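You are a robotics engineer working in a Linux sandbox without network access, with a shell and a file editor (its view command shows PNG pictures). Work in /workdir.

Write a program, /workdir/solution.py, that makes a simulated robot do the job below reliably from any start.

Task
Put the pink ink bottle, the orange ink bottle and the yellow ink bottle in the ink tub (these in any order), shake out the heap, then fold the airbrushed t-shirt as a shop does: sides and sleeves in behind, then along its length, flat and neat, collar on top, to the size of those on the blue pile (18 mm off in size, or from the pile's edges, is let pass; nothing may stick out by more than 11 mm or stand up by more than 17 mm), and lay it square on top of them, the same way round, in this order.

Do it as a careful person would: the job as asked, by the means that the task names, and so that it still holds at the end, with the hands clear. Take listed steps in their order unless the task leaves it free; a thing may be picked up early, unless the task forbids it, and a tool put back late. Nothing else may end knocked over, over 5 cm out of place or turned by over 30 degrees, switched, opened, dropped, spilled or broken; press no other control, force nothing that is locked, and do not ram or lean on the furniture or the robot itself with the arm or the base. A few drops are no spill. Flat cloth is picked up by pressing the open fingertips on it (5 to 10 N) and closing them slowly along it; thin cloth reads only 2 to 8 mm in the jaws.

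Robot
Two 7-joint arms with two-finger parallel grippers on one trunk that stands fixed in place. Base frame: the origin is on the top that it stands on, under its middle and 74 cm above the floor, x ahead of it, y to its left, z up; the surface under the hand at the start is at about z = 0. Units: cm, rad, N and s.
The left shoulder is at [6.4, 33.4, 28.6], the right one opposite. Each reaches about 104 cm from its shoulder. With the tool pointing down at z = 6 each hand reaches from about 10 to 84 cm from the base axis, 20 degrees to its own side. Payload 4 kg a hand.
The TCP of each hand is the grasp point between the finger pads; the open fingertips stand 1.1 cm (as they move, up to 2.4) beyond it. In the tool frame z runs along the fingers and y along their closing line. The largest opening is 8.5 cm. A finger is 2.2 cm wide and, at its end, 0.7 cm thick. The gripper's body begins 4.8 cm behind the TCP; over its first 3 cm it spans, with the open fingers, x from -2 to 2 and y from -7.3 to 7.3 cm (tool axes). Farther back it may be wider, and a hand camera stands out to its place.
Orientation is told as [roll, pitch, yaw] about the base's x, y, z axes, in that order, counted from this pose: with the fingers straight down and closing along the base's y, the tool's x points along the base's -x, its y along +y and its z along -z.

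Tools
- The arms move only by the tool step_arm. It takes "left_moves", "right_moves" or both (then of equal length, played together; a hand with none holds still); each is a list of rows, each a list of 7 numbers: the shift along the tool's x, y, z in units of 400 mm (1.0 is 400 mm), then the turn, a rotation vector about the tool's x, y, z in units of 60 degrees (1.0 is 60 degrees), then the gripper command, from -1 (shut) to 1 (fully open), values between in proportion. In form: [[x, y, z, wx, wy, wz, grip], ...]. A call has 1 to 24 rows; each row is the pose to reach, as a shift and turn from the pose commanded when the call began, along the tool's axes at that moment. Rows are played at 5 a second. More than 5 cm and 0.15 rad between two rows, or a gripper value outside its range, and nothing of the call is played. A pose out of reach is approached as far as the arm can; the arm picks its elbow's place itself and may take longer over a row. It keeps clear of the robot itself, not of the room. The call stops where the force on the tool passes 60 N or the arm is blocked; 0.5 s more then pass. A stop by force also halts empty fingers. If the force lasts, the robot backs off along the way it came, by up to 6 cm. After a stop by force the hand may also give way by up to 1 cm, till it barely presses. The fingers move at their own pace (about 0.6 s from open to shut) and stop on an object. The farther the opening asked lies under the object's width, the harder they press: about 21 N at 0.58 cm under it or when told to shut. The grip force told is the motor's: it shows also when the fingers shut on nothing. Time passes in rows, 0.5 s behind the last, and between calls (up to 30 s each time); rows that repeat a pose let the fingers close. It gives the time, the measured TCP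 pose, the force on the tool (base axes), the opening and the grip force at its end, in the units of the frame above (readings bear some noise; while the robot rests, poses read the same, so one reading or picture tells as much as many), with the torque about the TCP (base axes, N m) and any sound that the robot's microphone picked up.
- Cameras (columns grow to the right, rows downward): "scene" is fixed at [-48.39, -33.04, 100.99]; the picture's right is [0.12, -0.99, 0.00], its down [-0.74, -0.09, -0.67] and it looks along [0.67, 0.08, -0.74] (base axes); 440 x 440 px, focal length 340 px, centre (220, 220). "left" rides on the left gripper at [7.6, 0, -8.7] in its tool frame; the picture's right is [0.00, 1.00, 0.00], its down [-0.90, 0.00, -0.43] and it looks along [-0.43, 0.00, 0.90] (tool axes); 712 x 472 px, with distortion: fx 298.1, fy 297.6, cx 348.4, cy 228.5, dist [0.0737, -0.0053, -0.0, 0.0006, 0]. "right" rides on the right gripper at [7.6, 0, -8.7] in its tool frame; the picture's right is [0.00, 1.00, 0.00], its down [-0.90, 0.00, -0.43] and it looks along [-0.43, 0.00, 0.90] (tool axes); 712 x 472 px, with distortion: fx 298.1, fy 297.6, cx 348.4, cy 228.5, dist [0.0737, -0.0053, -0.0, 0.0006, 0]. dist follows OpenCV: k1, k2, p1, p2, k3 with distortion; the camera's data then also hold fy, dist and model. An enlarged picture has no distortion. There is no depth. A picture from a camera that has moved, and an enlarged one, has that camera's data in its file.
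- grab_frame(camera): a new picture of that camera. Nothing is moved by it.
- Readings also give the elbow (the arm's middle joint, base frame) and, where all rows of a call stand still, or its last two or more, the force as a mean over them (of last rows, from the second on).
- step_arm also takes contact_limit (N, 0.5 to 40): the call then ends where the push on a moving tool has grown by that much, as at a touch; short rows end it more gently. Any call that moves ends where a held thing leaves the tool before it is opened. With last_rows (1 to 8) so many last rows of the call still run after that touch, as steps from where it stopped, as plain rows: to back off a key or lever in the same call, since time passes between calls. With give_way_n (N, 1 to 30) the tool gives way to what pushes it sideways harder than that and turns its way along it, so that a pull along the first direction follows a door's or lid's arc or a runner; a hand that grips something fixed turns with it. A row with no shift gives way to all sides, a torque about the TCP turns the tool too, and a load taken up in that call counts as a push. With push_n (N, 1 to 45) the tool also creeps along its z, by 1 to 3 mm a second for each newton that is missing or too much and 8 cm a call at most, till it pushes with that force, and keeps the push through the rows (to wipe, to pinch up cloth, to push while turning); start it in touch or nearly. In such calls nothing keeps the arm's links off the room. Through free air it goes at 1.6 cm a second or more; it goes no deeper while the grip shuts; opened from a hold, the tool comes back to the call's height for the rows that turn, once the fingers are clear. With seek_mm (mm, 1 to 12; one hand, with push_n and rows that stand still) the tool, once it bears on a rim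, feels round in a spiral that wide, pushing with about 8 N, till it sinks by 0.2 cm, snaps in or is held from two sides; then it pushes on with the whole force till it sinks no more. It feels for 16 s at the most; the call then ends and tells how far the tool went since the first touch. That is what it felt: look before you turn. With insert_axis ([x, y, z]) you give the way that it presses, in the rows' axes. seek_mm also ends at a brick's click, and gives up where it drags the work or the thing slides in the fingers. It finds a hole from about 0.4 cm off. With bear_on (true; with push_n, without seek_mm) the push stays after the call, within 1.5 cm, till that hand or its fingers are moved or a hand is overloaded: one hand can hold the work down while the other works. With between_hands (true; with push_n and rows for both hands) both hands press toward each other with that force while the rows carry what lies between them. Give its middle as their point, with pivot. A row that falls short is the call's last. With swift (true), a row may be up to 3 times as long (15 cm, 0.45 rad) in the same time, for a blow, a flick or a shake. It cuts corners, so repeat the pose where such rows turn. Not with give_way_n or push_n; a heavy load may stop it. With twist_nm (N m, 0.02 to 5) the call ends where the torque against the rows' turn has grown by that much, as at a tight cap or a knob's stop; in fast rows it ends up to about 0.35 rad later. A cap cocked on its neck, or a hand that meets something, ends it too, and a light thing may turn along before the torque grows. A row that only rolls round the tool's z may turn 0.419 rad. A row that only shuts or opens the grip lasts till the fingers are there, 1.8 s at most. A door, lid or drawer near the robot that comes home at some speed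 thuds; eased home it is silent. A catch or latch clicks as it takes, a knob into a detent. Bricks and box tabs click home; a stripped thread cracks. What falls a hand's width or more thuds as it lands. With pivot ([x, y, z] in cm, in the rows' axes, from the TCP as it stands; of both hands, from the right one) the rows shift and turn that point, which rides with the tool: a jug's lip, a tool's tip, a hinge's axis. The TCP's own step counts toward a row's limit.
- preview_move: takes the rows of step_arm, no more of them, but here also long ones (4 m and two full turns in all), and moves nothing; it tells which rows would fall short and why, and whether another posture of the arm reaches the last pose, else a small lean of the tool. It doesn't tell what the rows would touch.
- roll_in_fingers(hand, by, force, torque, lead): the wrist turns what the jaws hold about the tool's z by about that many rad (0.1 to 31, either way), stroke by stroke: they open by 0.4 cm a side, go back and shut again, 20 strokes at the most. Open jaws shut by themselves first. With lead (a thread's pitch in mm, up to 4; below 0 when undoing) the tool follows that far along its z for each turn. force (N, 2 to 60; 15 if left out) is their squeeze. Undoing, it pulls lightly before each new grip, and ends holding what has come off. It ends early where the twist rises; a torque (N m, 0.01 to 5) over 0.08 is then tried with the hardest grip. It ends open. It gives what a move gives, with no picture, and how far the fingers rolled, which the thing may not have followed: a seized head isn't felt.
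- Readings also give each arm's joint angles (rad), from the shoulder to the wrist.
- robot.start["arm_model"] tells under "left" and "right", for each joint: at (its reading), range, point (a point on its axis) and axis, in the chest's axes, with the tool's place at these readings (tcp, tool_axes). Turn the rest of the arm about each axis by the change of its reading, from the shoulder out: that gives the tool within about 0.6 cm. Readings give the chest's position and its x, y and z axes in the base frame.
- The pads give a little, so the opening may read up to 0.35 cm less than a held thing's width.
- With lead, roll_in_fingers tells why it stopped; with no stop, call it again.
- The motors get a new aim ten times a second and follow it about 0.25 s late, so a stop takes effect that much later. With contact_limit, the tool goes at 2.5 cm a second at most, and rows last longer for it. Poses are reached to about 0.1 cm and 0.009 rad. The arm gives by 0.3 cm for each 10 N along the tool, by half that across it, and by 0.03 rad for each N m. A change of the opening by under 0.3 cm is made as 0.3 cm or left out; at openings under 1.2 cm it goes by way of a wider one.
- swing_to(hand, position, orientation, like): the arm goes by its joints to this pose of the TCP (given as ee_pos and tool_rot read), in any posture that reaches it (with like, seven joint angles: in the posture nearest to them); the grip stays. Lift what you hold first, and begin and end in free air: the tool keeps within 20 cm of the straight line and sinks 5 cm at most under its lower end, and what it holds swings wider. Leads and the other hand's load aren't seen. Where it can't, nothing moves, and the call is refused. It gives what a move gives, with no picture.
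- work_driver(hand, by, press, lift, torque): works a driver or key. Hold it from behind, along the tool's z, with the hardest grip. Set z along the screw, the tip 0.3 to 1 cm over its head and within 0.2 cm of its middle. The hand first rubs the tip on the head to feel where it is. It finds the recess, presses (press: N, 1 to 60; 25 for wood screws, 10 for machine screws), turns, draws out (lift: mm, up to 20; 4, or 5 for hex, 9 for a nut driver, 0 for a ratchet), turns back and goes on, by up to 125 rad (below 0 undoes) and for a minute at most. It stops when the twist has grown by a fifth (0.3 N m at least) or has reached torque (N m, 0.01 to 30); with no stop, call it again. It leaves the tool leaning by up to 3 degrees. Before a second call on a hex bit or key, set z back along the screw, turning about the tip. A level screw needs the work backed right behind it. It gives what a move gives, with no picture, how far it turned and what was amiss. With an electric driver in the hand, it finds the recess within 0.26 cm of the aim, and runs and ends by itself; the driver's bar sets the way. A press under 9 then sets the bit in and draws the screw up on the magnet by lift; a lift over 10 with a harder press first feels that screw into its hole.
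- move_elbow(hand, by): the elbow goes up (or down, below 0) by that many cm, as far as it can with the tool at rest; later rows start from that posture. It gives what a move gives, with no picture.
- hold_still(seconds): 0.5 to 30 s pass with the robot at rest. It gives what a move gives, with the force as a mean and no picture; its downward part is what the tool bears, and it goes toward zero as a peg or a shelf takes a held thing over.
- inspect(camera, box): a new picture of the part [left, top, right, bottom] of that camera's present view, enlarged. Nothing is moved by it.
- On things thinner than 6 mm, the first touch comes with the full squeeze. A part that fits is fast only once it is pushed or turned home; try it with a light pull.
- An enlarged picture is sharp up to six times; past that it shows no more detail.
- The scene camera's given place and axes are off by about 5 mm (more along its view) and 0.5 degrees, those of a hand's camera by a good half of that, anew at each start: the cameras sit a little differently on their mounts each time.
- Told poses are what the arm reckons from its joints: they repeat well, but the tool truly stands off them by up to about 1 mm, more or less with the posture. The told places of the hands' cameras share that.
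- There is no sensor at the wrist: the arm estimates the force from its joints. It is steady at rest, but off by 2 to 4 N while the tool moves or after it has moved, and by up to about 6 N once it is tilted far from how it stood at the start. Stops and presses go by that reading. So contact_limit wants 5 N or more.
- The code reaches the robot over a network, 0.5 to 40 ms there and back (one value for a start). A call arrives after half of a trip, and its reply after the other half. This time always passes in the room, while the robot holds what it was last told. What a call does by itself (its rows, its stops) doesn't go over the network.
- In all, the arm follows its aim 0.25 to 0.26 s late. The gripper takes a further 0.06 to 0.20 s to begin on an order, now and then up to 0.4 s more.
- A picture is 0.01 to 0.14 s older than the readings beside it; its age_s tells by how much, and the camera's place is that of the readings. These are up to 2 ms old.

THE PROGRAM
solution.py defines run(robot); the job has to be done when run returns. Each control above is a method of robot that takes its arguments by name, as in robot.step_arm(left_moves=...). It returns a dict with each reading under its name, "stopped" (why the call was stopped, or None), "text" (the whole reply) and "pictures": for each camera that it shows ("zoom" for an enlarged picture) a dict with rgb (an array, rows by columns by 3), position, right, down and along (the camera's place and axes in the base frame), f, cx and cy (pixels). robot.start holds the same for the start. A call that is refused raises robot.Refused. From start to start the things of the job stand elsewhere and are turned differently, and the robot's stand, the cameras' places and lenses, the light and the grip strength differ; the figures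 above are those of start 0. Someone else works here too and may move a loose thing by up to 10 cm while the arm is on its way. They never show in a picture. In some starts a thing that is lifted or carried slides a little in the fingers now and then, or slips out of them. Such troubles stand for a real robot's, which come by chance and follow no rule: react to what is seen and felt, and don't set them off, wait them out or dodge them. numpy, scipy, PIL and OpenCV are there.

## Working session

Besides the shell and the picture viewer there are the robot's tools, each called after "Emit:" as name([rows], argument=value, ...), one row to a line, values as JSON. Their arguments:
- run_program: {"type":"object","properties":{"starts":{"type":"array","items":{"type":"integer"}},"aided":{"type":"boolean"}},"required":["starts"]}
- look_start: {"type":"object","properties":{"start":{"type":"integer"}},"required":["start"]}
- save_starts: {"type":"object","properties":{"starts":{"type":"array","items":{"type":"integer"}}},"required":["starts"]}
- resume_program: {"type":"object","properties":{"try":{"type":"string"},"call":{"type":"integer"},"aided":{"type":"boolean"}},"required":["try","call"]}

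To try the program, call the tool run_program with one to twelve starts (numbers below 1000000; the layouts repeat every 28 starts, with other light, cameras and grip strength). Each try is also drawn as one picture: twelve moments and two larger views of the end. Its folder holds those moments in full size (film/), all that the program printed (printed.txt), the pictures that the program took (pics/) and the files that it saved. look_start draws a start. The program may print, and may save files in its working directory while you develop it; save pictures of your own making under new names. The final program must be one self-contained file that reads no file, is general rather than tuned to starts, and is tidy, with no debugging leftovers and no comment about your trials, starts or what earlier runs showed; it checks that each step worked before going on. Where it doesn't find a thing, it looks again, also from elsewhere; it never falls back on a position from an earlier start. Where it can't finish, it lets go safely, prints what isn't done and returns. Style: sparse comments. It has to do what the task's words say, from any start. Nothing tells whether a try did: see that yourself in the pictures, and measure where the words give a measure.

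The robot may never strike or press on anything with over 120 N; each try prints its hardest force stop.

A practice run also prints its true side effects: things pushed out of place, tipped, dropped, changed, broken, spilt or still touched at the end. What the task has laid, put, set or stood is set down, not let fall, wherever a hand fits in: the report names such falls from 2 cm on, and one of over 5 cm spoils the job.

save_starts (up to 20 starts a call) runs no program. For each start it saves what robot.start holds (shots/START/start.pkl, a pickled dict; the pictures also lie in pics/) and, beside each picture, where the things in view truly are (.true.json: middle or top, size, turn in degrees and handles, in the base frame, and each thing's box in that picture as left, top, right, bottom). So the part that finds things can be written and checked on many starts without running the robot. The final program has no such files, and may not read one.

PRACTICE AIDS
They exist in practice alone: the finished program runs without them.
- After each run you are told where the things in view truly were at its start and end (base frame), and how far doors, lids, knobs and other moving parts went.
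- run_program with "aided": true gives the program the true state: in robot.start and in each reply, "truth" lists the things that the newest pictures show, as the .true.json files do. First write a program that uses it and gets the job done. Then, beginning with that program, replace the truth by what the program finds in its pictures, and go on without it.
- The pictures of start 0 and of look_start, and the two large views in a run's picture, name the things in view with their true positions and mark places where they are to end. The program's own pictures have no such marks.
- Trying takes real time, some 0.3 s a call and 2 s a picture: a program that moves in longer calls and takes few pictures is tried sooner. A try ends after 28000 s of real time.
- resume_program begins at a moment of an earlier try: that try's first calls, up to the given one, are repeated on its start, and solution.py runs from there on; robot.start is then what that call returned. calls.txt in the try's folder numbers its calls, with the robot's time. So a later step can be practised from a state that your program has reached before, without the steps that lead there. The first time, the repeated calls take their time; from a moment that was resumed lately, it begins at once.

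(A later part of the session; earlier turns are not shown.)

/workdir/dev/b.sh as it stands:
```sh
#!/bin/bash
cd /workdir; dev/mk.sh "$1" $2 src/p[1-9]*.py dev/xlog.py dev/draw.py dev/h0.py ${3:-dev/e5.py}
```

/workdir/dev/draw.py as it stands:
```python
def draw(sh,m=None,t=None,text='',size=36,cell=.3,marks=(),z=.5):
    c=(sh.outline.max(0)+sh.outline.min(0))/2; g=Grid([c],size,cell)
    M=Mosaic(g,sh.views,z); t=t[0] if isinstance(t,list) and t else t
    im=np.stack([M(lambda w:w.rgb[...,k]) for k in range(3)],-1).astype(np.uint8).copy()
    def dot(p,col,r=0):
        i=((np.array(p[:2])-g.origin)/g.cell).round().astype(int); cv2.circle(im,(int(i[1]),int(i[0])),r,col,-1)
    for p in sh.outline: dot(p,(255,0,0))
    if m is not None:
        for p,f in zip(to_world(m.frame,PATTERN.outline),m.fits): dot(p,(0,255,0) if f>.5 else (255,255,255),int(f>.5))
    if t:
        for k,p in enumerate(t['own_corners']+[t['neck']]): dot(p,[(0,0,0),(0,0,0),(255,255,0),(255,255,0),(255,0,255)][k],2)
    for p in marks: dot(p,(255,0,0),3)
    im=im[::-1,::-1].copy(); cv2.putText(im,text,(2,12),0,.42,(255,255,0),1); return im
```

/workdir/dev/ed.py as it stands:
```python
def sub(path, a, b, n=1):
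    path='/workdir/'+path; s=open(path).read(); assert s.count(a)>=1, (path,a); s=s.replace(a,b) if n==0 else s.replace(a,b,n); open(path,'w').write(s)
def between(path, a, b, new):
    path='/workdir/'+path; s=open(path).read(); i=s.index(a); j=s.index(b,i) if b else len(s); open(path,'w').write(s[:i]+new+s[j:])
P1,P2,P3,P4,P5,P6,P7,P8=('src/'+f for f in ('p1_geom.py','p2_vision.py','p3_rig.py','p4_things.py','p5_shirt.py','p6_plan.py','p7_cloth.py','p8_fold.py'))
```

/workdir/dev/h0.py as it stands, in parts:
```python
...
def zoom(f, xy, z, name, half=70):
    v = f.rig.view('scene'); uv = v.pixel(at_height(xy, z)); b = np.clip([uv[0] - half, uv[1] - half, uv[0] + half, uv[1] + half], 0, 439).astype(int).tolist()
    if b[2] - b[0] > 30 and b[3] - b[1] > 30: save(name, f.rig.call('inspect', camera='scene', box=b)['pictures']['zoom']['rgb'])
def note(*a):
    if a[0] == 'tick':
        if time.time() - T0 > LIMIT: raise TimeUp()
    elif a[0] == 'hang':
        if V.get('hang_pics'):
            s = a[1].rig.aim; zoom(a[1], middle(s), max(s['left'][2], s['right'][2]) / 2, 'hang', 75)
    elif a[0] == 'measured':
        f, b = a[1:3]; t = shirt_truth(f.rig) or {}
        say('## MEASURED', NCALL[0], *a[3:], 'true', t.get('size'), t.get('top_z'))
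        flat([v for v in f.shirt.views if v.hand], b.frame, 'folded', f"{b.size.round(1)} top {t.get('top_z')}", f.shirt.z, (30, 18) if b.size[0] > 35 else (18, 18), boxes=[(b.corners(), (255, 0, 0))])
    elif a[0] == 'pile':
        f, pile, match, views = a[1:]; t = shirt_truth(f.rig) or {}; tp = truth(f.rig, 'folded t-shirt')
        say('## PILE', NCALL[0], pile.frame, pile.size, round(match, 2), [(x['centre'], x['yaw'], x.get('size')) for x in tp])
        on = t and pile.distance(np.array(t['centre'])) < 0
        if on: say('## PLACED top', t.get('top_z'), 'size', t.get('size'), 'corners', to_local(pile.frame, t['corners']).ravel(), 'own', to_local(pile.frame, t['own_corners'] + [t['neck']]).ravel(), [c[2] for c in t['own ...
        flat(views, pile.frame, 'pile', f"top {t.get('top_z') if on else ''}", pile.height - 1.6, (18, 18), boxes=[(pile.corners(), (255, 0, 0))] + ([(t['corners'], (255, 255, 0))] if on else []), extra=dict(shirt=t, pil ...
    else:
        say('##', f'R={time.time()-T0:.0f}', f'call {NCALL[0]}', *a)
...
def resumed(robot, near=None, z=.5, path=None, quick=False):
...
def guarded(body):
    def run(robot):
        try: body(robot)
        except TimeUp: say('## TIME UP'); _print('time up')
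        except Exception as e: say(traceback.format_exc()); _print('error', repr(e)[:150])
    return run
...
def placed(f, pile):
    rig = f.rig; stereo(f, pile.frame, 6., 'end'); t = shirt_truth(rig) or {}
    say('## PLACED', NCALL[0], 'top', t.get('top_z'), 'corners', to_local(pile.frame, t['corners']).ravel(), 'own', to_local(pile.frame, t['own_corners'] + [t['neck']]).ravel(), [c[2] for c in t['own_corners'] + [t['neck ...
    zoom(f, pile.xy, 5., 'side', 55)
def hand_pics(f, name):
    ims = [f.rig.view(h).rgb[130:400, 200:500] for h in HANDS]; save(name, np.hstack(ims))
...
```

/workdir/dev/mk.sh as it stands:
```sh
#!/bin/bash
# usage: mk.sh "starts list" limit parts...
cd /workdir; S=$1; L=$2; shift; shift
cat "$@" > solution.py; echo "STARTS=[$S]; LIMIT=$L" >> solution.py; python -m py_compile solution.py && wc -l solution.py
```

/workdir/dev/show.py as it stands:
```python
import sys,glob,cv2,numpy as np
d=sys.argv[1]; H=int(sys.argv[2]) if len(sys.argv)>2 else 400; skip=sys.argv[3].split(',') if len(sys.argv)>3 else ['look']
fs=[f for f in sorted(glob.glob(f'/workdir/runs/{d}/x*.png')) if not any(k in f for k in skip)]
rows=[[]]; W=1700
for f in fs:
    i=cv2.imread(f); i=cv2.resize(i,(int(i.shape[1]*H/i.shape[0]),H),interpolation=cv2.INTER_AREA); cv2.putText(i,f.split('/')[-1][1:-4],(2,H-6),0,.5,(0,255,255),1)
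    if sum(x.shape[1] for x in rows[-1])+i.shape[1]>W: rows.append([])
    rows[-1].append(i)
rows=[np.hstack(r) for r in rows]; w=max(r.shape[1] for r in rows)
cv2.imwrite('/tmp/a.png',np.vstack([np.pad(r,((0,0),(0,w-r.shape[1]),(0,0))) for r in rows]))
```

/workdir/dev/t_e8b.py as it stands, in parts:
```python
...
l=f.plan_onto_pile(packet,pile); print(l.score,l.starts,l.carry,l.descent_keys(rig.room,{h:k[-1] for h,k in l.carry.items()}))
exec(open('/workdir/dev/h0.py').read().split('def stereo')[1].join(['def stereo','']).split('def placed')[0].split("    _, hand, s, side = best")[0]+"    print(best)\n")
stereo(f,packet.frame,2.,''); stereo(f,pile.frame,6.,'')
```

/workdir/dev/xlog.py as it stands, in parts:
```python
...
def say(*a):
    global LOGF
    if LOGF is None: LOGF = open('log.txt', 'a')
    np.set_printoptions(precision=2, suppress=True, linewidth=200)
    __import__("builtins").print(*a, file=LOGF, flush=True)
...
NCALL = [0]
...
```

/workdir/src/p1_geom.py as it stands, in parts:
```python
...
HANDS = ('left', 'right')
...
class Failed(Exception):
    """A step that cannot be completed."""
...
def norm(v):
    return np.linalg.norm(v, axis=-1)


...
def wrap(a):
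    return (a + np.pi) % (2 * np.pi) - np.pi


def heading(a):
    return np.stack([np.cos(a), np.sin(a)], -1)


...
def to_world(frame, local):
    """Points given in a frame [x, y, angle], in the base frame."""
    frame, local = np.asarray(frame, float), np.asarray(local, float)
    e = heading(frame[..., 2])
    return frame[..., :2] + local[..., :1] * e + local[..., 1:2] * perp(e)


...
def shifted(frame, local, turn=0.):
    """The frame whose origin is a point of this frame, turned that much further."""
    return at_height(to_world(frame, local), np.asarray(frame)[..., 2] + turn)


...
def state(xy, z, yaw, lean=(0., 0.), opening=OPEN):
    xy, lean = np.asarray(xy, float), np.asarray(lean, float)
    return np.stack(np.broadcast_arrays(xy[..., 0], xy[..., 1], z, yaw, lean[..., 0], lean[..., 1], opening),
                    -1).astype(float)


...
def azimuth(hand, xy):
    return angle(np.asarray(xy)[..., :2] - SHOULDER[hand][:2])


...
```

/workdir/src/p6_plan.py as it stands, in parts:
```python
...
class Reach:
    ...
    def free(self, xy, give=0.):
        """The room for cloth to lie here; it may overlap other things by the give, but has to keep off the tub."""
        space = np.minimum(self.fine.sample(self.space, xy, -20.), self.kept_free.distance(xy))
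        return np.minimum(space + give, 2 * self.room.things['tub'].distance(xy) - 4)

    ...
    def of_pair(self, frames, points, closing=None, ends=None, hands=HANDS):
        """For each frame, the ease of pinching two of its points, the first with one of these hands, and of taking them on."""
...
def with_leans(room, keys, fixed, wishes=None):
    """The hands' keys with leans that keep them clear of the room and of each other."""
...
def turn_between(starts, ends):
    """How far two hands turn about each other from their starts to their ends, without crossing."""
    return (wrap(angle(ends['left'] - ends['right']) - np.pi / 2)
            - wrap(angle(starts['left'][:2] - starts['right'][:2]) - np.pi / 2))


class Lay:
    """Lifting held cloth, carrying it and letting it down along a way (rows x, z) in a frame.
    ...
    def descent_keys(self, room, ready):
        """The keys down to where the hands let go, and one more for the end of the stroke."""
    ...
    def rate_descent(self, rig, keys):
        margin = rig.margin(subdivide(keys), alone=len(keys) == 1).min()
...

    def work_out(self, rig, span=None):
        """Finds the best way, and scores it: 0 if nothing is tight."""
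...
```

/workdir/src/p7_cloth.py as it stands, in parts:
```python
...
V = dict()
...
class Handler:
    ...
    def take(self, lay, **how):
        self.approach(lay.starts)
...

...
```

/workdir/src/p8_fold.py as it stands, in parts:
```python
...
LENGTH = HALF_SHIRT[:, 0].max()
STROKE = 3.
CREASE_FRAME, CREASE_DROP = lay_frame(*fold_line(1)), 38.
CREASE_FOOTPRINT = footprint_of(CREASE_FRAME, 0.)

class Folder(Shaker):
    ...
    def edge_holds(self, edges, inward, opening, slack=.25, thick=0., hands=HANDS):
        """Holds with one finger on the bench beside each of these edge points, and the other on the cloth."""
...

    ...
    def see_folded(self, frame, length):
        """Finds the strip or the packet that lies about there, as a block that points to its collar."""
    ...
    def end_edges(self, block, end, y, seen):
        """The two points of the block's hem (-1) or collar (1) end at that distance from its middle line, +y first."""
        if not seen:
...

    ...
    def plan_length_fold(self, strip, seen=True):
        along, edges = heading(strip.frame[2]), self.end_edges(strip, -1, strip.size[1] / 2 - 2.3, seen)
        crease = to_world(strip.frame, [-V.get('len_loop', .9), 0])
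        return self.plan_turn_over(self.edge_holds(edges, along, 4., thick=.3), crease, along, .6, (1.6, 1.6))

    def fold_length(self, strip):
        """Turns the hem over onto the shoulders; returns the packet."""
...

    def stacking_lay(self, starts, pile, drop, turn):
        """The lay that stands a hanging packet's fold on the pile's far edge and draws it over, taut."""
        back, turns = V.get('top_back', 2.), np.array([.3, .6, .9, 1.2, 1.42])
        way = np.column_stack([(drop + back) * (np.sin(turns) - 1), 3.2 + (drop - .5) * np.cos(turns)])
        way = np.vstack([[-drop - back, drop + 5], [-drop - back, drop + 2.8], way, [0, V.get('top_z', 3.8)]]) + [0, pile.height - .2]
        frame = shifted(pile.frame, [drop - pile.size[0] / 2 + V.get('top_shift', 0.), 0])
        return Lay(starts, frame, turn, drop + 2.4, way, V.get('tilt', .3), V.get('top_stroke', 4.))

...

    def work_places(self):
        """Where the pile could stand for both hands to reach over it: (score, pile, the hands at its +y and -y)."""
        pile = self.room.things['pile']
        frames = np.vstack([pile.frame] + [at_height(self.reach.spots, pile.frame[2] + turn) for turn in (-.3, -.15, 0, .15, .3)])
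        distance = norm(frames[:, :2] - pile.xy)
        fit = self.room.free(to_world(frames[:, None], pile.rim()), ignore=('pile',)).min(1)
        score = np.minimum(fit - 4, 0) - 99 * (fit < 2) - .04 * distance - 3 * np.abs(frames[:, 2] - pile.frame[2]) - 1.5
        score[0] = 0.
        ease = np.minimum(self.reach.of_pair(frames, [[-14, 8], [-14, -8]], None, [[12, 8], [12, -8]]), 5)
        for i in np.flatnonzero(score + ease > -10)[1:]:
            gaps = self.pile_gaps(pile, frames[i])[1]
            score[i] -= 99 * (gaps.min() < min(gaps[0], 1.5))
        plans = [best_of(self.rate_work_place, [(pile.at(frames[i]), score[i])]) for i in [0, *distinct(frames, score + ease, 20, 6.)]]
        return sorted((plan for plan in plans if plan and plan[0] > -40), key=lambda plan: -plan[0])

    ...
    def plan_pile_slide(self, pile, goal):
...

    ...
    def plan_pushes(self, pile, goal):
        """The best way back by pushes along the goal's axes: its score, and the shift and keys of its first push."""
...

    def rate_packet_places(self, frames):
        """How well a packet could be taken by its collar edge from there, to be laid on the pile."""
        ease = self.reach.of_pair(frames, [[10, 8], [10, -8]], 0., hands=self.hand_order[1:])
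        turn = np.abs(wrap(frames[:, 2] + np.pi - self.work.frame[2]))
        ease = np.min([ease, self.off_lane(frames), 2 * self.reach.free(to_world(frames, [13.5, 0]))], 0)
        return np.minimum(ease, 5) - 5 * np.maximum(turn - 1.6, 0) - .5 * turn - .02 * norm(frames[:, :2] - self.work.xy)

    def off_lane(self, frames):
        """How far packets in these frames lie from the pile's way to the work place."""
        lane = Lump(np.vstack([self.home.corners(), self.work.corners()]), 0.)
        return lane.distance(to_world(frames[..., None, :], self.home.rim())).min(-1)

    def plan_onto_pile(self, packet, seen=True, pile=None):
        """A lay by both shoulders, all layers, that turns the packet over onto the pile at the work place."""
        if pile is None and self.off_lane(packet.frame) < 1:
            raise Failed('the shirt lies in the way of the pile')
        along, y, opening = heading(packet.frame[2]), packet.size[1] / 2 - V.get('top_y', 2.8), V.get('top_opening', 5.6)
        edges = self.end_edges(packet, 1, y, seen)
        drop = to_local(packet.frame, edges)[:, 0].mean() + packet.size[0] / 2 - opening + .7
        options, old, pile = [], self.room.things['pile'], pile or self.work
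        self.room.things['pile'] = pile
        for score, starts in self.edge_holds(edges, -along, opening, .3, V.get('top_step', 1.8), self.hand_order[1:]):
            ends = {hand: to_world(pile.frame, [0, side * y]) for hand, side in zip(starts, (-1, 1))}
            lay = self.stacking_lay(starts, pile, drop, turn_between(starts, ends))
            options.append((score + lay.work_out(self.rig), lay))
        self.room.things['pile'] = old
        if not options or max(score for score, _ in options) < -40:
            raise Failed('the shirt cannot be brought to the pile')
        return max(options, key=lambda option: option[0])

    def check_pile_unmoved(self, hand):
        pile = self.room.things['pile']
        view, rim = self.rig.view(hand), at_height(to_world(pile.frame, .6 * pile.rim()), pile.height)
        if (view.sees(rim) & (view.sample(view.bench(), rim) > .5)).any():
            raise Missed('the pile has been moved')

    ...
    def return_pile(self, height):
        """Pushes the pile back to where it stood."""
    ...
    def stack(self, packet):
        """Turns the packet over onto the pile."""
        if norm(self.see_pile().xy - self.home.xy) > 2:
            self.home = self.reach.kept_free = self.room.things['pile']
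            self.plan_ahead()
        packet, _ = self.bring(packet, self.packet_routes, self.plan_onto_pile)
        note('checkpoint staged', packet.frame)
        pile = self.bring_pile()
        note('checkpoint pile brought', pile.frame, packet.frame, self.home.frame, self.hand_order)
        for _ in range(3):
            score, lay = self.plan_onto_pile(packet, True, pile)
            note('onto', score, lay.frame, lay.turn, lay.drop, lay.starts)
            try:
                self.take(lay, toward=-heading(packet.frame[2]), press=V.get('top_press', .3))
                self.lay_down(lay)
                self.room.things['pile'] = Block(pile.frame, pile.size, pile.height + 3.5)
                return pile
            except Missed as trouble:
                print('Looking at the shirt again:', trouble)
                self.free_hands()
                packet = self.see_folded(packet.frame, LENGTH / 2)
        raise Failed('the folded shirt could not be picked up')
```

Emit:
resume_program(try="023_start24", call=295, aided=true)

```text
start 24: the program ran to its end; ended at 769 s after 29 calls; force stops 0; side effects: ts pile was pushed out of place; picture: runs/024_start24/film.png
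truly, at the start (base frame, cm): pink ink bottle middle [28.6, -13.3, 5.0], turned 35.0 degrees; ink tub inside top [13.2, -17.6, 0.4], turned 52.0 degrees; orange ink bottle middle [25.0, -8.2, 5.0], turned 24.0 degrees; yellow ink bottle middle [16.5, -1.3, 5.0], turned 59.0 degrees; airbrushed t-shirt middle [42.4, 62.4, 3.2], its own corners (two of the hem, then the upper outer ends) [[43.8, 68.4, 0.2], [41.0, 61.3, 0.1], [32.4, 57.2, 0.8], [35.9, 66.1, 1.3]], the middle of its top edge [31.6, 56.9, 0.4], 19% lying open; folded t-shirt middle [66.2, 34.1, 3.1], turned 56.0 degrees; folded t-shirt middle [64.5, 34.0, 1.0], turned 54.0 degrees
truly, at the end (base frame, cm): pink ink bottle middle [17.4, -16.5, 5.4], turned 23.0 degrees; orange ink bottle middle [11.6, -16.0, 5.4], turned 50.0 degrees; yellow ink bottle middle [13.3, -21.6, 5.4], turned 96.0 degrees; airbrushed t-shirt middle [63.2, 27.3, 5.1], its own corners (two of the hem, then the upper outer ends) [[46.6, 20.5, 3.6], [60.5, 39.8, 4.6], [59.2, 28.8, 6.3], [57.0, 28.8, 4.9]], the middle of its top edge [52.8, 34.8, 3.7], 33% lying open; folded t-shirt middle [63.0, 26.8, 3.1], turned 64.0 degrees; folded t-shirt middle [61.8, 28.4, 1.0], turned 60.0 degrees
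```

```bash
cd /workdir; python dev/show.py 024_start24 420; cut -c1-300 runs/024_start24/log.txt | tail -32
```

```text
[3 t=727.5 R=399] grab  {'camera': 'scene'} 
## LOOK 1 call 3 R=399 area 519 score 43 print 0 frame [26.55 17.74 -1.34] {'own_corners': [[33.5, -4.4, 0.9], [43.4, -1.4, 1.0], [33.3, 4.9, 1.6], [36.8, 7.1, 1.3]], 'neck': [37.2, -3.5, 0.2], 'lies_open': 0.29, 'top_z': 3.9, 'size': None}
## MEASURED 3 [35.23  7.58 -1.29] [23.78 22.62] taper -0.0237745098039198 out 0.6113963616483318 true None 3.9
## plan -0.7063387912700825 0.8113308463015128 {'left': array([40.62, 19.89,  2.77, -2.56,  0.12, -0.19,  4.4 ]), 'right': array([22.73, 15.37,  2.93,  0.58,  0.56,  0.1 ,  4.4 ])}
[4 t=732.2 R=406] step 5  |r [35.93, -2.19, 37.95] F[0.2, -1.1, 0.2] w8.53 e[13, -28, 70] 
[5 t=737.0 R=411] step 21  |l [40.56, 19.97, 11.7] F[0.5, 1.6, 1.4] w4.39 e[23, 39, 66] 
[6 t=739.7 R=414] swin  {'hand': 'left'} |l [40.57, 19.95, 11.76] F[1.4, 2.0, 0.9] w4.39 e[20, 31, 68] 
[7 t=743.7 R=419] step 14  |r [22.66, 15.3, 11.92] F[2.3, -1.3, 1.4] w4.43 e[8, -8, 62] 
## CP hover 7
[8 t=743.7 R=420] grab  {'camera': 'left'} 
[9 t=744.9 R=423] step 3  |l [40.63, 19.83, 3.92] F[-0.4, 2.5, 0.0] w4.39 e[29, 32, 64] |r [22.77, 15.37, 4.09] F[1.1, -2.2, 0.5] w4.43 e[7, -3, 58] 
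[10 t=748.1 R=451] step 10  |l [41.96, 18.21, 2.81] F[0.4, 3.7, 18.5] w0.94 e[31, 31, 63] |r [23.52, 14.13, 3.06] F[-1.3, 0.8, 16.1] w0.65 e[6, -2, 58] 
[11 t=749.4 R=465] step 1  |l [41.74, 18.17, 3.77] F[-1.2, 1.7, 1.6] w0.79 e[29, 30, 64] |r [23.78, 13.57, 3.91] F[1.6, -2.6, 1.4] w0.5 e[7, -3, 58] 
[12 t=749.4 R=467] grab  {'camera': 'left'} 
[13 t=749.4 R=469] grab  {'camera': 'right'} 
[14 t=749.4 R=472] grab  {'camera': 'scene'} 
[15 t=749.4 R=473] insp  {'camera': 'scene', 'box': [195, 233, 275, 313]} 
[16 t=754.8 R=527] step 17  |l [53.54, 43.83, 30.36] F[-0.1, -0.2, 0.4] w0.76 e[31, 43, 61] |r [43.74, 27.52, 30.33] F[1.3, -1.4, -0.2] w0.47 e[28, -10, 56] 
[17 t=754.8 R=528] grab  {'camera': 'scene'} 
[18 t=754.8 R=530] insp  {'camera': 'scene', 'box': [235, 195, 385, 345]} 
[19 t=757.8 R=559] step 11  |l [74.96, 31.53, 7.9] F[0.3, 2.4, 2.0] w0.76 e[44, 39, 45] |r [65.91, 14.7, 7.86] F[1.4, -1.7, 2.2] w0.47 e[44, -22, 44] 
[20 t=760.5 R=577] step 8  |l [79.29, 29.58, 16.62] F[1.7, 1.4, 1.3] w8.53 e[43, 38, 48] |r [70.3, 12.81, 16.34] F[0.0, -1.4, 0.3] w8.5 e[43, -25, 47] 
[21 t=763.8 R=581] step 13  |l [65.71, 20.71, 72.01] F[3.2, 2.0, -1.1] w8.53 e[17, 34, 69] 
[22 t=766.2 R=584] step 5  |r [54.24, 22.97, 18.86] F[1.4, -1.6, 1.4] w8.5 e[33, -11, 52] 
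[23 t=766.2 R=585] grab  {'camera': 'right'} 
[24 t=767.9 R=587] step 2  |r [58.04, 21.13, 19.29] F[1.6, -1.0, 0.9] w8.5 e[35, -12, 51] 
[25 t=767.9 R=588] grab  {'camera': 'right'} 
[26 t=769.0 R=590] step 2  |r [62.12, 19.05, 19.58] F[1.4, -1.6, -0.3] w8.5 e[36, -12, 49] 
[27 t=769.0 R=591] grab  {'camera': 'right'} 
## PLACED 27 top 7.3 corners [-11.26  10.35 -12.5  -10.53   9.88 -12.18  10.54  14.22] own [10.54 14.22  7.87 -9.41  3.61  0.81  5.53  1.89 12.13 -1.28] [3.6, 4.6, 6.3, 4.9, 3.7] 5.1 [([63.0, 26.8, 3.1], 64.0), ([61.8, 28.4, 1.0], 60.0)] [62.75 27.74  2.63] [23.56 21.09]
[28 t=769.0 R=592] grab  {'camera': 'scene'} 
[29 t=769.0 R=593] insp  {'camera': 'scene', 'box': [245, 282, 355, 392]} 
```

View /tmp/a.png

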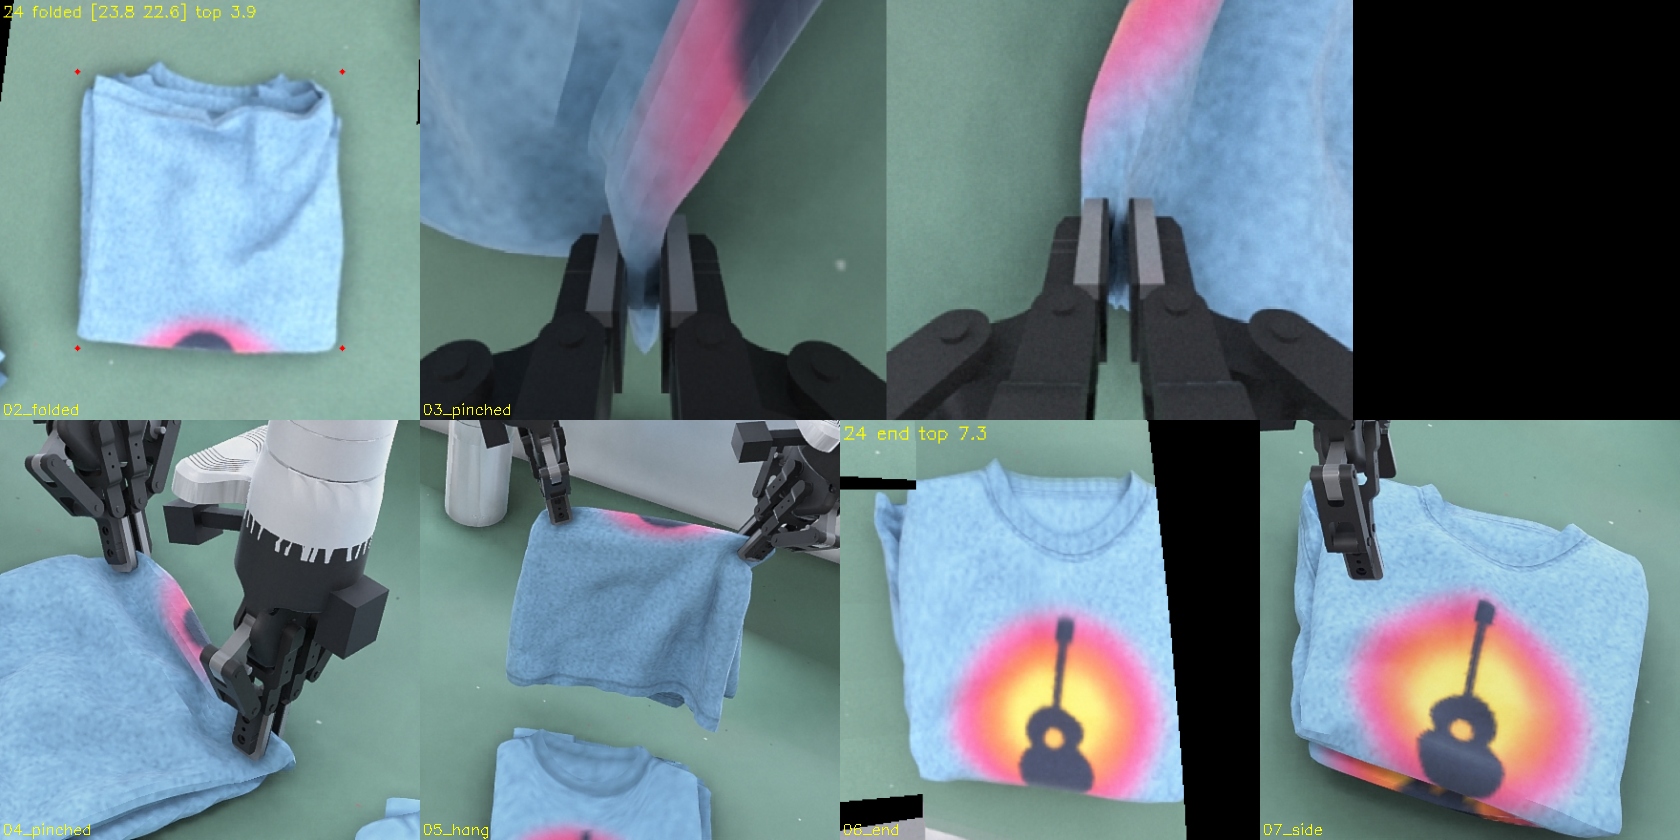

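```bash
cd /workdir; cat dev/ed.py; cp -r src /tmp/src_024
python - <<'E'
exec(open('/workdir/dev/ed.py').read())
between(P8, "    def stacking_lay(", "    def work_places(", '''    def stacking_lay(self, starts, pile, turn):
        """The lay that draws a packet, hanging from its fold, over the pile from the collar's end."""
        drop = LENGTH / 2 - 2.5
        way = np.array([[-drop - 4, drop + 3], [-drop - 4, drop + .5], [-.85 * drop - 3, .85 * drop], [-.6 * drop - 2, .6 * drop],
                        [-.3 * drop - 1, .3 * drop + 2], [-2, 4.4], [0, 3.8]]) + [0, pile.height - .2]
        frame = shifted(pile.frame, [V.get('top_end', 2.8) - pile.size[0] / 2, 0], np.pi)
        return Lay(starts, frame, turn, drop + 1, way, V.get('tilt', .3), V.get('top_stroke', 3.))

    def rate_work_place(self, goal, score):
        pile, options = self.room.things['pile'], []
        if norm(goal.xy - pile.xy) > 0:
            score += .5 * min(self.plan_pile_slide(pile, goal.frame)[0] - 3, 0) + .5 * self.plan_pushes(goal, [*pile.xy, goal.frame[2]])[0]
        lay = self.stacking_lay({}, goal, 0.)
        self.room.things['pile'] = goal
        for hands in (HANDS, HANDS[::-1]):
            ready = {}
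            for hand, side in zip(hands, (1, -1)):
                xy = to_world(lay.frame, [lay.way[0, 0], FOLD_HOLD * side])
                yaw = azimuth(hand, xy) + wrap(lay.frame[2] + side * np.pi / 2 - azimuth(hand, xy))
                ready[hand] = state(xy, lay.way[0, 1], yaw, opening=0.)[None]
            ready = {hand: k[0] for hand, k in with_leans(self.room, ready, ()).items()}
            options.append((score + lay.rate_descent(self.rig, lay.descent_keys(self.room, ready)), goal, hands))
        self.room.things['pile'] = pile
        return max(options, key=lambda option: option[0])

''')
sub(P8, "(score, pile, the hands at its +y and -y).", "(score, pile, the hands at its -y and +y).")
sub(P8, "self.reach.of_pair(frames, [[-14, 8], [-14, -8]], None, [[12, 8], [12, -8]])", "self.reach.of_pair(frames, [[-12, 8], [-12, -8]], None, [[14, 8], [14, -8]])")
sub(P8, "STROKE = 3.\n", "STROKE = 3.\nFOLD_HOLD = V.get('fold_hold', 6.5)  # this far from the middle, a pinch at the packet's fold also bears the side flaps\n")
between(P8, "    def rate_packet_places(", "    def off_lane(", '''    def rate_packet_places(self, frames):
        """How well a packet could be taken by its fold from there, to be laid on the pile."""
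        ease = self.reach.of_pair(frames, [[-10, 8], [-10, -8]], 0., hands=self.hand_order[:1])
        turn = np.abs(wrap(frames[:, 2] + np.pi - self.work.frame[2]))
        ease = np.min([ease, self.off_lane(frames), 2 * self.reach.free(to_world(frames, [-13.5, 0]))], 0)
        return np.minimum(ease, 5) - 5 * np.maximum(turn - 1.6, 0) - .5 * turn - .02 * norm(frames[:, :2] - self.work.xy)

''')
between(P8, "    def plan_onto_pile(", "    def check_pile_unmoved(", '''    def plan_onto_pile(self, packet, seen=True, pile=None):
        """A lay by the fold that turns the packet over onto the pile at the work place."""
        if pile is None and self.off_lane(packet.frame) < 1:
            raise Failed('the shirt lies in the way of the pile')
        edges, along = self.end_edges(packet, -1, FOLD_HOLD, seen), heading(packet.frame[2])
        options, old, pile = [], self.room.things['pile'], pile or self.work
        self.room.things['pile'] = pile
        for score, starts in self.edge_holds(edges, along, V.get('top_opening', 5.2), .2, V.get('top_step', 1.), self.hand_order[:1]):
            ends = {hand: to_world(pile.frame, [0, side * FOLD_HOLD]) for hand, side in zip(starts, (-1, 1))}
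            lay = self.stacking_lay(starts, pile, turn_between(starts, ends))
            options.append((score + lay.work_out(self.rig), lay))
        self.room.things['pile'] = old
        if not options or max(score for score, _ in options) < -40:
            raise Failed('the shirt cannot be brought to the pile')
        return max(options, key=lambda option: option[0])

''')
sub(P8, "self.take(lay, toward=-heading(packet.frame[2]), press=V.get('top_press', .3))", "self.take(lay, toward=heading(packet.frame[2]), press=V.get('top_press', .2))\n                note('pinched', self)")
sub(P8, "crease = to_world(strip.frame, [-V.get('len_loop', .9), 0])", "crease = to_world(strip.frame, [V.get('len_shift', .1), 0])")
E
python - <<'E'
s=open('/workdir/dev/h0.py').read()
s=s.replace("    elif a[0] == 'measured':","    elif a[0] == 'pinched':\n        if V.get('hang_pics'): hand_pics(a[1], 'pinched')\n    elif a[0] == 'measured':")
open('/workdir/dev/h0.py','w').write(s)
E
cat dev/t_pipe.py; timeout 500 python dev/t_pipe.py 24 2>&1 | cut -c1-400 | tail -30
```

```text
def sub(path, a, b, n=1):
    path='/workdir/'+path; s=open(path).read(); assert s.count(a)>=1, (path,a); s=s.replace(a,b) if n==0 else s.replace(a,b,n); open(path,'w').write(s)
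def between(path, a, b, new):
    path='/workdir/'+path; s=open(path).read(); i=s.index(a); j=s.index(b,i) if b else len(s); open(path,'w').write(s[:i]+new+s[j:])
P1,P2,P3,P4,P5,P6,P7,P8=('src/'+f for f in ('p1_geom.py','p2_vision.py','p3_rig.py','p4_things.py','p5_shirt.py','p6_plan.py','p7_cloth.py','p8_fold.py'))
import sys; sys.path.insert(0,'/workdir/dev')
from rep import *
def outline_of(poly,frame,printed=True):
    o=resampled(to_world(frame,poly),.5); return dict(outline=o,printed=to_world(frame,PRINT_AT+product(np.arange(-6,6,.3),np.arange(-6,6,.3))) if printed else np.zeros((0,2)))
FULL=np.vstack([HALF_SHIRT,HALF_SHIRT[-2:0:-1]*[1,-1]])
def put(f,poly,frame,printed=False):
    f.shirt=shirt_of(outline_of(poly,frame,printed)); f.shirt.z=.5; f.match=Match(f.shirt,frame)
def rect(b): return np.array([[1,1],[-1,1],[-1,-1],[1,-1]])*b.size/2
for s in map(int,sys.argv[1:]):
    t0=time.time(); rig,f=folder(None,s); T=lambda fr:f'({rig.tab(fr)[0]:.0f},{rig.tab(fr)[1]:.0f},{np.degrees(angle(rig.tab(to_world(fr,[1,0]))-rig.tab(fr))):.0f})'
    print(f'== {s} init {time.time()-t0:.0f}s L',rig.tab(SHOULDER['left']),'R',rig.tab(SHOULDER['right']),'work',T(f.work.frame),f.hand_order,{k[0][0]+str(k[1]):float(round(v,1)) for k,v in f.prospects.items()},f'{f.rate_work_place(f.work,0)[0]:.1f}',flush=True)
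    # open shirts: where a side lay would put them, both ways round
    for side in (1,-1):
        held=np.array([HEM_CORNER+[1.4,-1.4],SHOULDER_SEAM+[-2,-.6]]); F=lay_frame(*held); fp=footprint_of(F,4.)
        frames,base=places(f.reach,fp*[1,side,1]); e=f.reach.of_pair(frames,to_local(F,fold_line(-1))*[1,side],side*(np.pi/2-F[2]),to_local(F,held)*[1,side],hands=['left' if side>0 else 'right'])
        i=(np.minimum(e,5)+base).argmax(); S=shifted(frames[i],to_local(F,[0,0])*[1,side],-side*F[2]); put(f,FULL,S,True); t0=time.time(); out=f' open {T(S)}'
        try:
            sc,lay=f.plan_first_fold(-side,-99); m=side
            F=lay_frame(*fold_line(1)); S=shifted(lay.frame,to_local(F,[0,-1.5])*[1,m],-m*F[2]); out+=f' fold1 {lay.score:.1f} {T(S)} run {-lay.way[0,0]:.0f}'
            half=FULL.copy(); half[:,1]=np.minimum(half[:,1]*m,10.8)*m; half=np.array([p for p,q in zip(half,FULL) if q[1]*m<18]); put(f,half,S)
            sd,cr,flat=f.creased_side(); p=best_of(f.plan_side_fold,[(sd,cr)]); out+=f' side {p and round(p[0],1)}'
            strip=Block(shifted(cr,[24.2,-sd*f.width/2]),[48.5,21.3],3); f.slide=lambda k,*a:f.rig.aim.update({h:x[-1] for h,x in k.items()})
            def sf(fr,l):
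                global out; b=Block(fr,[48.5,21.3] if l>35 else [23.6,22],3); put(f,rect(b),fr); out+=f'>{T(fr)}'; return b
            f.see_folded=sf; out+=' strip'; strip,_=f.bring(sf(strip.frame,48),f.strip_routes,f.plan_length_fold); out+=f' len {f.plan_length_fold(strip)[0]:.1f} packet'
            pk,_=f.bring(sf(shifted(strip.frame,[12.3,0]),24),f.packet_routes,f.plan_onto_pile); sc,lay=f.plan_onto_pile(pk); out+=f' onto {sc:.1f} turn {lay.turn:.1f}'
        except Failed as e: out+=f' FAILED {e}'
        print(out,f'{time.time()-t0:.0f}s',flush=True)
== 24 init 53s L [60.8 15.9] R [107.5  62.6] work (22,61,-72) ('left', 'right') {'l1': 4.0, 'l-1': 6.0, 'r1': 4.1, 'r-1': 4.5} -2.0
 open (32,53,12) fold1 7.0 (31,60,0) run 41 side 4.0 strip>(55,61,0)>(54,56,-35)>(54,43,-140) len 4.4 packet>(45,35,-140)>(56,63,140) onto 1.8 turn -0.6 8s
 open (66,50,-152) fold1 8.6 (78,59,170) run 41 side 4.7 strip>(55,63,170)>(54,43,-140) len 4.4 packet>(45,35,-140)>(56,63,140) onto 1.8 turn -0.6 7s
```

```bash
cd /workdir; cat > dev/e13.py <<'E'
def body(robot):
    f = resumed(robot); V.update(hang_pics=1)
    strip = f.see_folded(np.array([45.92, -.63, .61]), LENGTH)
    packet = f.fold_length(strip)
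    say('## CP packet', NCALL[0], packet.frame)
    pile = f.stack(packet)
    say('## CP laid', NCALL[0]); placed(f, pile)
    f.return_pile(7.); zoom(f, f.home.xy, 5., 'side', 55)
run = guarded(body)
E
dev/b.sh 24 3000 dev/e13.py
```

```text
2676 solution.py
```

Emit:
resume_program(try="018_start24", call=243, aided=true)

```text
start 24: the program ran to its end; ended at 743 s after 77 calls; force stops 0; side effects: none; picture: runs/025_start24/film.png
truly, at the start (base frame, cm): pink ink bottle middle [28.6, -13.3, 5.0], turned 35.0 degrees; ink tub inside top [13.2, -17.6, 0.4], turned 52.0 degrees; orange ink bottle middle [25.0, -8.2, 5.0], turned 24.0 degrees; yellow ink bottle middle [16.5, -1.3, 5.0], turned 59.0 degrees; airbrushed t-shirt middle [42.4, 62.4, 3.2], its own corners (two of the hem, then the upper outer ends) [[43.8, 68.4, 0.2], [41.0, 61.3, 0.1], [32.4, 57.2, 0.8], [35.9, 66.1, 1.3]], the middle of its top edge [31.6, 56.9, 0.4], 19% lying open; folded t-shirt middle [66.2, 34.1, 3.1], turned 56.0 degrees; folded t-shirt middle [64.5, 34.0, 1.0], turned 54.0 degrees
truly, at the end (base frame, cm): pink ink bottle middle [17.4, -16.5, 5.4], turned 23.0 degrees; ink tub inside top [13.2, -17.6, 0.4], turned 52.0 degrees; orange ink bottle middle [11.6, -16.0, 5.4], turned 50.0 degrees; yellow ink bottle middle [13.3, -21.6, 5.4], turned 96.0 degrees; airbrushed t-shirt middle [67.5, 29.3, 5.2], its own corners (two of the hem, then the upper outer ends) [[53.8, 31.7, 5.2], [62.8, 43.4, 4.4], [63.6, 28.7, 5.6], [66.6, 31.4, 5.3]], the middle of its top edge [57.2, 35.2, 5.3], 29% lying open; folded t-shirt middle [65.4, 29.7, 3.1], turned 63.0 degrees; folded t-shirt middle [63.8, 29.5, 1.0], turned 60.0 degrees; ink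 tub middle [13.2, -17.6, 2.3], turned 52.0 degrees
error Failed('the pile cannot be pushed back')
```

```bash
cd /workdir; python dev/show.py 025_start24 380; grep -v 'grab\|unplanned\|LOOK\|goals' runs/025_start24/log.txt | cut -c1-260 | tail -75
```

```text
[15 t=638.4 R=166] step 9  |l [23.01, -6.24, 2.72] F[-3.9, 1.3, 11.3] w0.61 e[16, 8, 61] |r [32.95, -20.02, 2.83] F[-1.3, -2.9, 13.5] w0.43 e[29, -29, 64] 
[16 t=639.6 R=177] step 1  |l [23.12, -5.98, 3.73] F[1.0, 1.3, -0.4] w0.32 e[15, 9, 61] |r [33.04, -19.96, 3.8] F[0.4, -1.2, -0.1] w0.4 e[27, -29, 65] 
[17 t=645.0 R=230] step 24  |l [57.84, 18.47, 4.12] F[-1.2, 0.5, -0.8] w0.32 e[25, 5, 54] |r [68.44, 4.21, 4.12] F[-0.7, -1.5, -0.1] w0.4 e[42, -17, 44] 
[18 t=647.9 R=246] step 9  |l [62.42, 20.89, 13.98] F[1.3, 1.2, -1.6] w8.5 e[24, 18, 63] |r [71.99, 7.42, 13.02] F[2.1, -1.0, 1.8] w8.53 e[40, -17, 47] 
[19 t=650.8 R=249] step 11  |l [66.97, 32.93, 50.08] F[1.4, 1.6, 0.2] w8.5 e[17, 41, 69] 
[20 t=653.0 R=253] step 8  |r [48.5, 10.66, 26.05] F[1.9, -2.2, 0.1] w8.53 e[19, -8, 60] 
## MEASURED 22 [57.12  6.95  0.64] [24.4  22.48] taper -1.0341911764705987 out 0.6030732140398065 true None 3.3
## CP packet 22 [57.12  6.95  0.64]
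[23 t=655.9 R=259] step 4  |l [58.01, 33.03, 37.88] F[-0.4, 0.6, -0.6] w8.5 e[15, 36, 70] 
## PILE 24 [65.91 34.5   2.51] [23.45 21.17] 0.82 [([66.2, 34.1, 3.1], 56.0, [21.5, 24.4, 2.1]), ([64.5, 34.0, 1.0], 54.0, [21.5, 24.4, 2.1])]
## R=260 call 24 bring plan_onto_pile [57.12  6.95  0.64] None -0.19143075013419708
## R=260 call 24 leg {'left': array([40.98,  4.76,  2.48, -0.73,  0.  , -0.  ,  8.  ])} {'left': array([57.12,  6.95,  2.48, -0.17,  0.  , -0.  ,  8.  ])}
[25 t=658.6 R=264] step 6  |r [45.56, -16.22, 25.98] F[2.3, -0.3, 1.1] w8.53 e[8, -29, 70] 
[26 t=661.0 R=267] step 9  |l [57.23, 6.88, 11.43] F[-0.8, 0.0, 0.4] w8.21 e[36, 25, 57] 
[27 t=662.8 R=270] swin  {'hand': 'left'} |l [57.18, 6.86, 11.42] F[-0.6, 1.2, 0.0] w8.21 e[33, 20, 58] 
[29 t=664.9 R=283] step 5  |l [57.08, 7.01, 2.48] F[0.8, 0.1, 0.7] w7.88 e[36, 19, 54] 
[30 t=667.0 R=301] step 8 {'push_n': 7.5} |l [57.15, 6.94, 1.89] F[-2.5, 2.1, 7.3] w8.03 e[36, 18, 54] 
[31 t=671.0 R=339] step 17  |l [41.25, 4.89, 1.69] F[3.6, 4.7, 10.7] w8.32 e[30, 17, 59] 
[32 t=672.0 R=347] step 2  |l [40.95, 4.74, 10.24] F[-2.0, 3.0, -0.6] w8.53 e[26, 21, 64] 
[33 t=674.0 R=350] step 5  |l [40.28, 22.4, 20.0] F[-1.0, 1.0, -0.2] w8.53 e[15, 31, 70] 
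[34 t=675.9 R=351] step 3  |l [40.01, 32.95, 25.9] F[1.5, 1.6, -1.0] w8.53 e[9, 33, 71] 
[35 t=678.8 R=355] step 6  |r [35.97, -2.2, 37.93] F[1.1, -2.2, 0.2] w8.53 e[6, -34, 71] 
## MEASURED 37 [41.74  5.13  0.09] [24.32 22.28] taper -1.0104166666666616 out 0.21236597470229057 true None 3.1
## R=358 call 37 bring plan_onto_pile [41.74  5.13  0.09] 1.729418177120135 0.4608411257596806
## R=358 call 37 checkpoint staged [41.74  5.13  0.09]
[38 t=682.7 R=361] step 5  |l [58.0, 33.09, 37.95] F[-0.4, -0.3, -1.5] w8.53 e[15, 33, 70] 
## PILE 39 [65.86 34.5   2.51] [23.42 21.13] 0.82 [([66.2, 34.1, 3.1], 56.0, [21.5, 24.4, 2.1]), ([64.5, 34.0, 1.0], 54.0, [21.5, 24.4, 2.1])]
[40 t=685.0 R=366] step 6  |l [65.9, 34.43, 15.06] F[0.3, -0.3, 0.8] w8.06 e[37, 33, 57] 
[42 t=686.6 R=369] step 5  |l [65.85, 34.5, 5.96] F[0.2, 0.8, 0.6] w8.06 e[40, 33, 54] 
[43 t=688.7 R=374] step 8 {'push_n': 12.0} |l [65.94, 34.5, 4.82] F[-2.8, 0.7, 10.4] w8.17 e[40, 33, 54] 
[44 t=690.7 R=378] step 7  |l [65.25, 29.25, 4.7] F[-0.1, 7.1, 14.5] w8.32 e[39, 29, 54] 
[45 t=691.8 R=380] step 2  |l [64.9, 28.85, 12.78] F[-0.8, 1.2, 1.1] w8.53 e[37, 29, 57] 
[46 t=694.3 R=383] step 6  |l [58.04, 32.8, 37.63] F[-0.5, 1.6, -0.1] w8.53 e[15, 33, 70] 
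## PILE 47 [64.98 30.12  2.63] [23.53 20.88] 0.81 [([65.3, 29.7, 3.1], 63.0, [21.5, 24.4, 2.1]), ([63.8, 29.5, 1.0], 60.0, [21.5, 24.4, 2.1])]
## R=385 call 47 checkpoint pile brought [64.98 30.12  2.63] [41.74  5.13  0.09] [65.86 34.5   2.51] ('left', 'right')
## R=386 call 47 onto 1.729418177120135 [72.8  25.73  5.77] -0.6193303342224112 22.75 {'left': array([30.24, 10.69,  2.62,  1.46,  0.19, -0.02,  5.2 ]), 'right': array([31.67, -2.54,  2.69, -1.28,  0.16,  0.13,  5.2 ])}
[48 t=697.4 R=389] step 2  |l [52.96, 28.93, 32.98] F[-0.3, 1.4, -0.2] w7.92 e[12, 32, 70] 
[49 t=698.5 R=390] step 2  |l [47.92, 24.79, 28.17] F[1.5, 2.2, -0.5] w7.31 e[10, 31, 70] 
[50 t=700.6 R=392] step 7  |l [30.13, 10.74, 11.66] F[-0.6, 3.0, -0.8] w5.29 e[8, 18, 68] 
[51 t=703.4 R=395] swin  {'hand': 'left'} |l [30.16, 10.75, 11.66] F[-0.7, 1.1, 1.0] w5.29 e[14, 24, 69] 
[52 t=708.4 R=399] step 20  |r [31.6, -2.58, 11.63] F[1.5, -1.3, 0.4] w5.26 e[11, -17, 67] 
[53 t=711.3 R=402] swin  {'hand': 'right'} |r [31.65, -2.6, 11.6] F[0.7, -3.1, 0.4] w5.26 e[16, -21, 68] 
[55 t=712.6 R=406] step 3  |l [30.29, 10.71, 3.79] F[0.4, 0.4, 1.4] w5.29 e[18, 15, 65] |r [31.67, -2.54, 3.94] F[1.3, -2.0, -0.1] w5.26 e[20, -15, 64] 
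[56 t=715.8 R=437] step 11  |l [32.74, 10.18, 2.86] F[-3.3, 0.3, 19.6] w0.83 e[20, 15, 64] |r [33.92, -1.65, 2.94] F[-4.6, -3.9, 17.7] w0.79 e[21, -14, 63] 
[57 t=716.5 R=445] step 1  |l [32.7, 10.35, 3.74] F[-0.7, 1.2, -2.1] w0.79 e[20, 16, 64] |r [34.0, -1.84, 3.8] F[1.0, -1.7, 0.2] w0.76 e[21, -15, 63] 
[60 t=718.9 R=471] step 7  |l [33.37, 14.5, 28.38] F[0.4, -1.1, 2.3] w0.76 e[11, 33, 70] |r [33.26, 0.83, 28.45] F[-0.3, 0.8, -1.1] w0.76 e[13, -27, 70] 
[61 t=721.7 R=494] step 11  |l [53.5, 44.48, 30.66] F[0.8, -3.2, 1.8] w0.76 e[23, 41, 66] |r [46.87, 31.44, 30.87] F[4.2, 0.5, -1.3] w0.76 e[25, -12, 60] 
[63 t=721.7 R=496] insp  {'camera': 'scene', 'box': [247, 197, 397, 347]} 
[64 t=724.6 R=524] step 11  |l [76.03, 31.37, 7.87] F[-2.7, -0.7, 4.0] w0.79 e[44, 34, 46] |r [69.03, 19.09, 8.17] F[-0.6, 0.2, 1.7] w0.76 e[40, -14, 45] 
[65 t=727.2 R=549] step 9  |l [79.51, 28.6, 16.41] F[1.2, 1.3, 0.7] w8.53 e[39, 33, 54] |r [73.51, 16.79, 16.59] F[1.7, -2.3, 1.5] w8.5 e[39, -18, 49] 
## CP laid 65
[66 t=731.2 R=555] step 15  |r [39.86, -32.93, 25.91] F[1.6, -2.9, 0.8] w8.5 e[1, -54, 65] 
[67 t=736.3 R=562] swin  {'hand': 'right'} |r [39.94, -32.98, 25.97] F[1.1, -1.9, 0.8] w8.5 e[5, -33, 71] 
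[68 t=737.9 R=564] step 5  |l [57.74, 31.87, 20.26] F[1.4, 1.3, 0.2] w8.53 e[27, 32, 65] 
[70 t=738.9 R=566] step 2  |l [60.3, 28.08, 20.54] F[1.2, -0.6, -0.5] w8.53 e[29, 31, 64] 
[72 t=739.9 R=569] step 2  |l [62.49, 24.3, 20.87] F[0.8, 2.6, -0.4] w8.53 e[30, 29, 63] 
## PLACED 73 top 7.1 corners [-12.23  10.93 -14.23 -10.03   8.97 -11.92  10.82   7.24] own [ 10.53   4.09   8.41 -10.51   0.51   1.91  -0.78  -1.91   9.28  -0.62] [5.2, 4.4, 5.6, 5.3, 5.3] 5.2 [([65.4, 29.7, 3.1], 63.0), ([63.8, 29.5, 1.0], 60.0)] [64.98 30.12
[75 t=739.9 R=572] insp  {'camera': 'scene', 'box': [256, 288, 366, 398]} 
[76 t=742.8 R=574] step 5  |l [57.97, 32.99, 38.04] F[1.2, 2.1, -0.7] w8.53 e[15, 34, 70] 
## PILE 77 [66.33 30.12  2.57] [24.51 22.17] 0.83 [([65.4, 29.7, 3.1], 63.0, [21.5, 24.4, 2.1]), ([63.8, 29.5, 1.0], 60.0, [21.5, 24.4, 2.1])]
## PLACED top 7.1 size None corners [-11.79  10.85 -12.42 -10.19  10.84 -10.58  11.46   8.66] own [11.37  5.5  10.19 -9.21  1.51  2.68  0.47 -1.22 10.42  0.71] [5.2, 4.4, 5.6, 5.3, 5.3]
Traceback (most recent call last):
  File "solution.py", line 2640, in run
    try: body(robot)
         ~~~~^^^^^^^
  File "solution.py", line 2674, in body
    f.return_pile(7.); zoom(f, f.home.xy, 5., 'side', 55)
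    ~~~~~~~~~~~~~^^^^
  File "solution.py", line 2505, in return_pile
    _, shift, keys = self.plan_pushes(pile, goal)
                     ~~~~~~~~~~~~~~~~^^^^^^^^^^^^
  File "solution.py", line 2446, in plan_pushes
    raise Failed('the pile cannot be pushed back')
<run_path>.Failed: the pile cannot be pushed back
```

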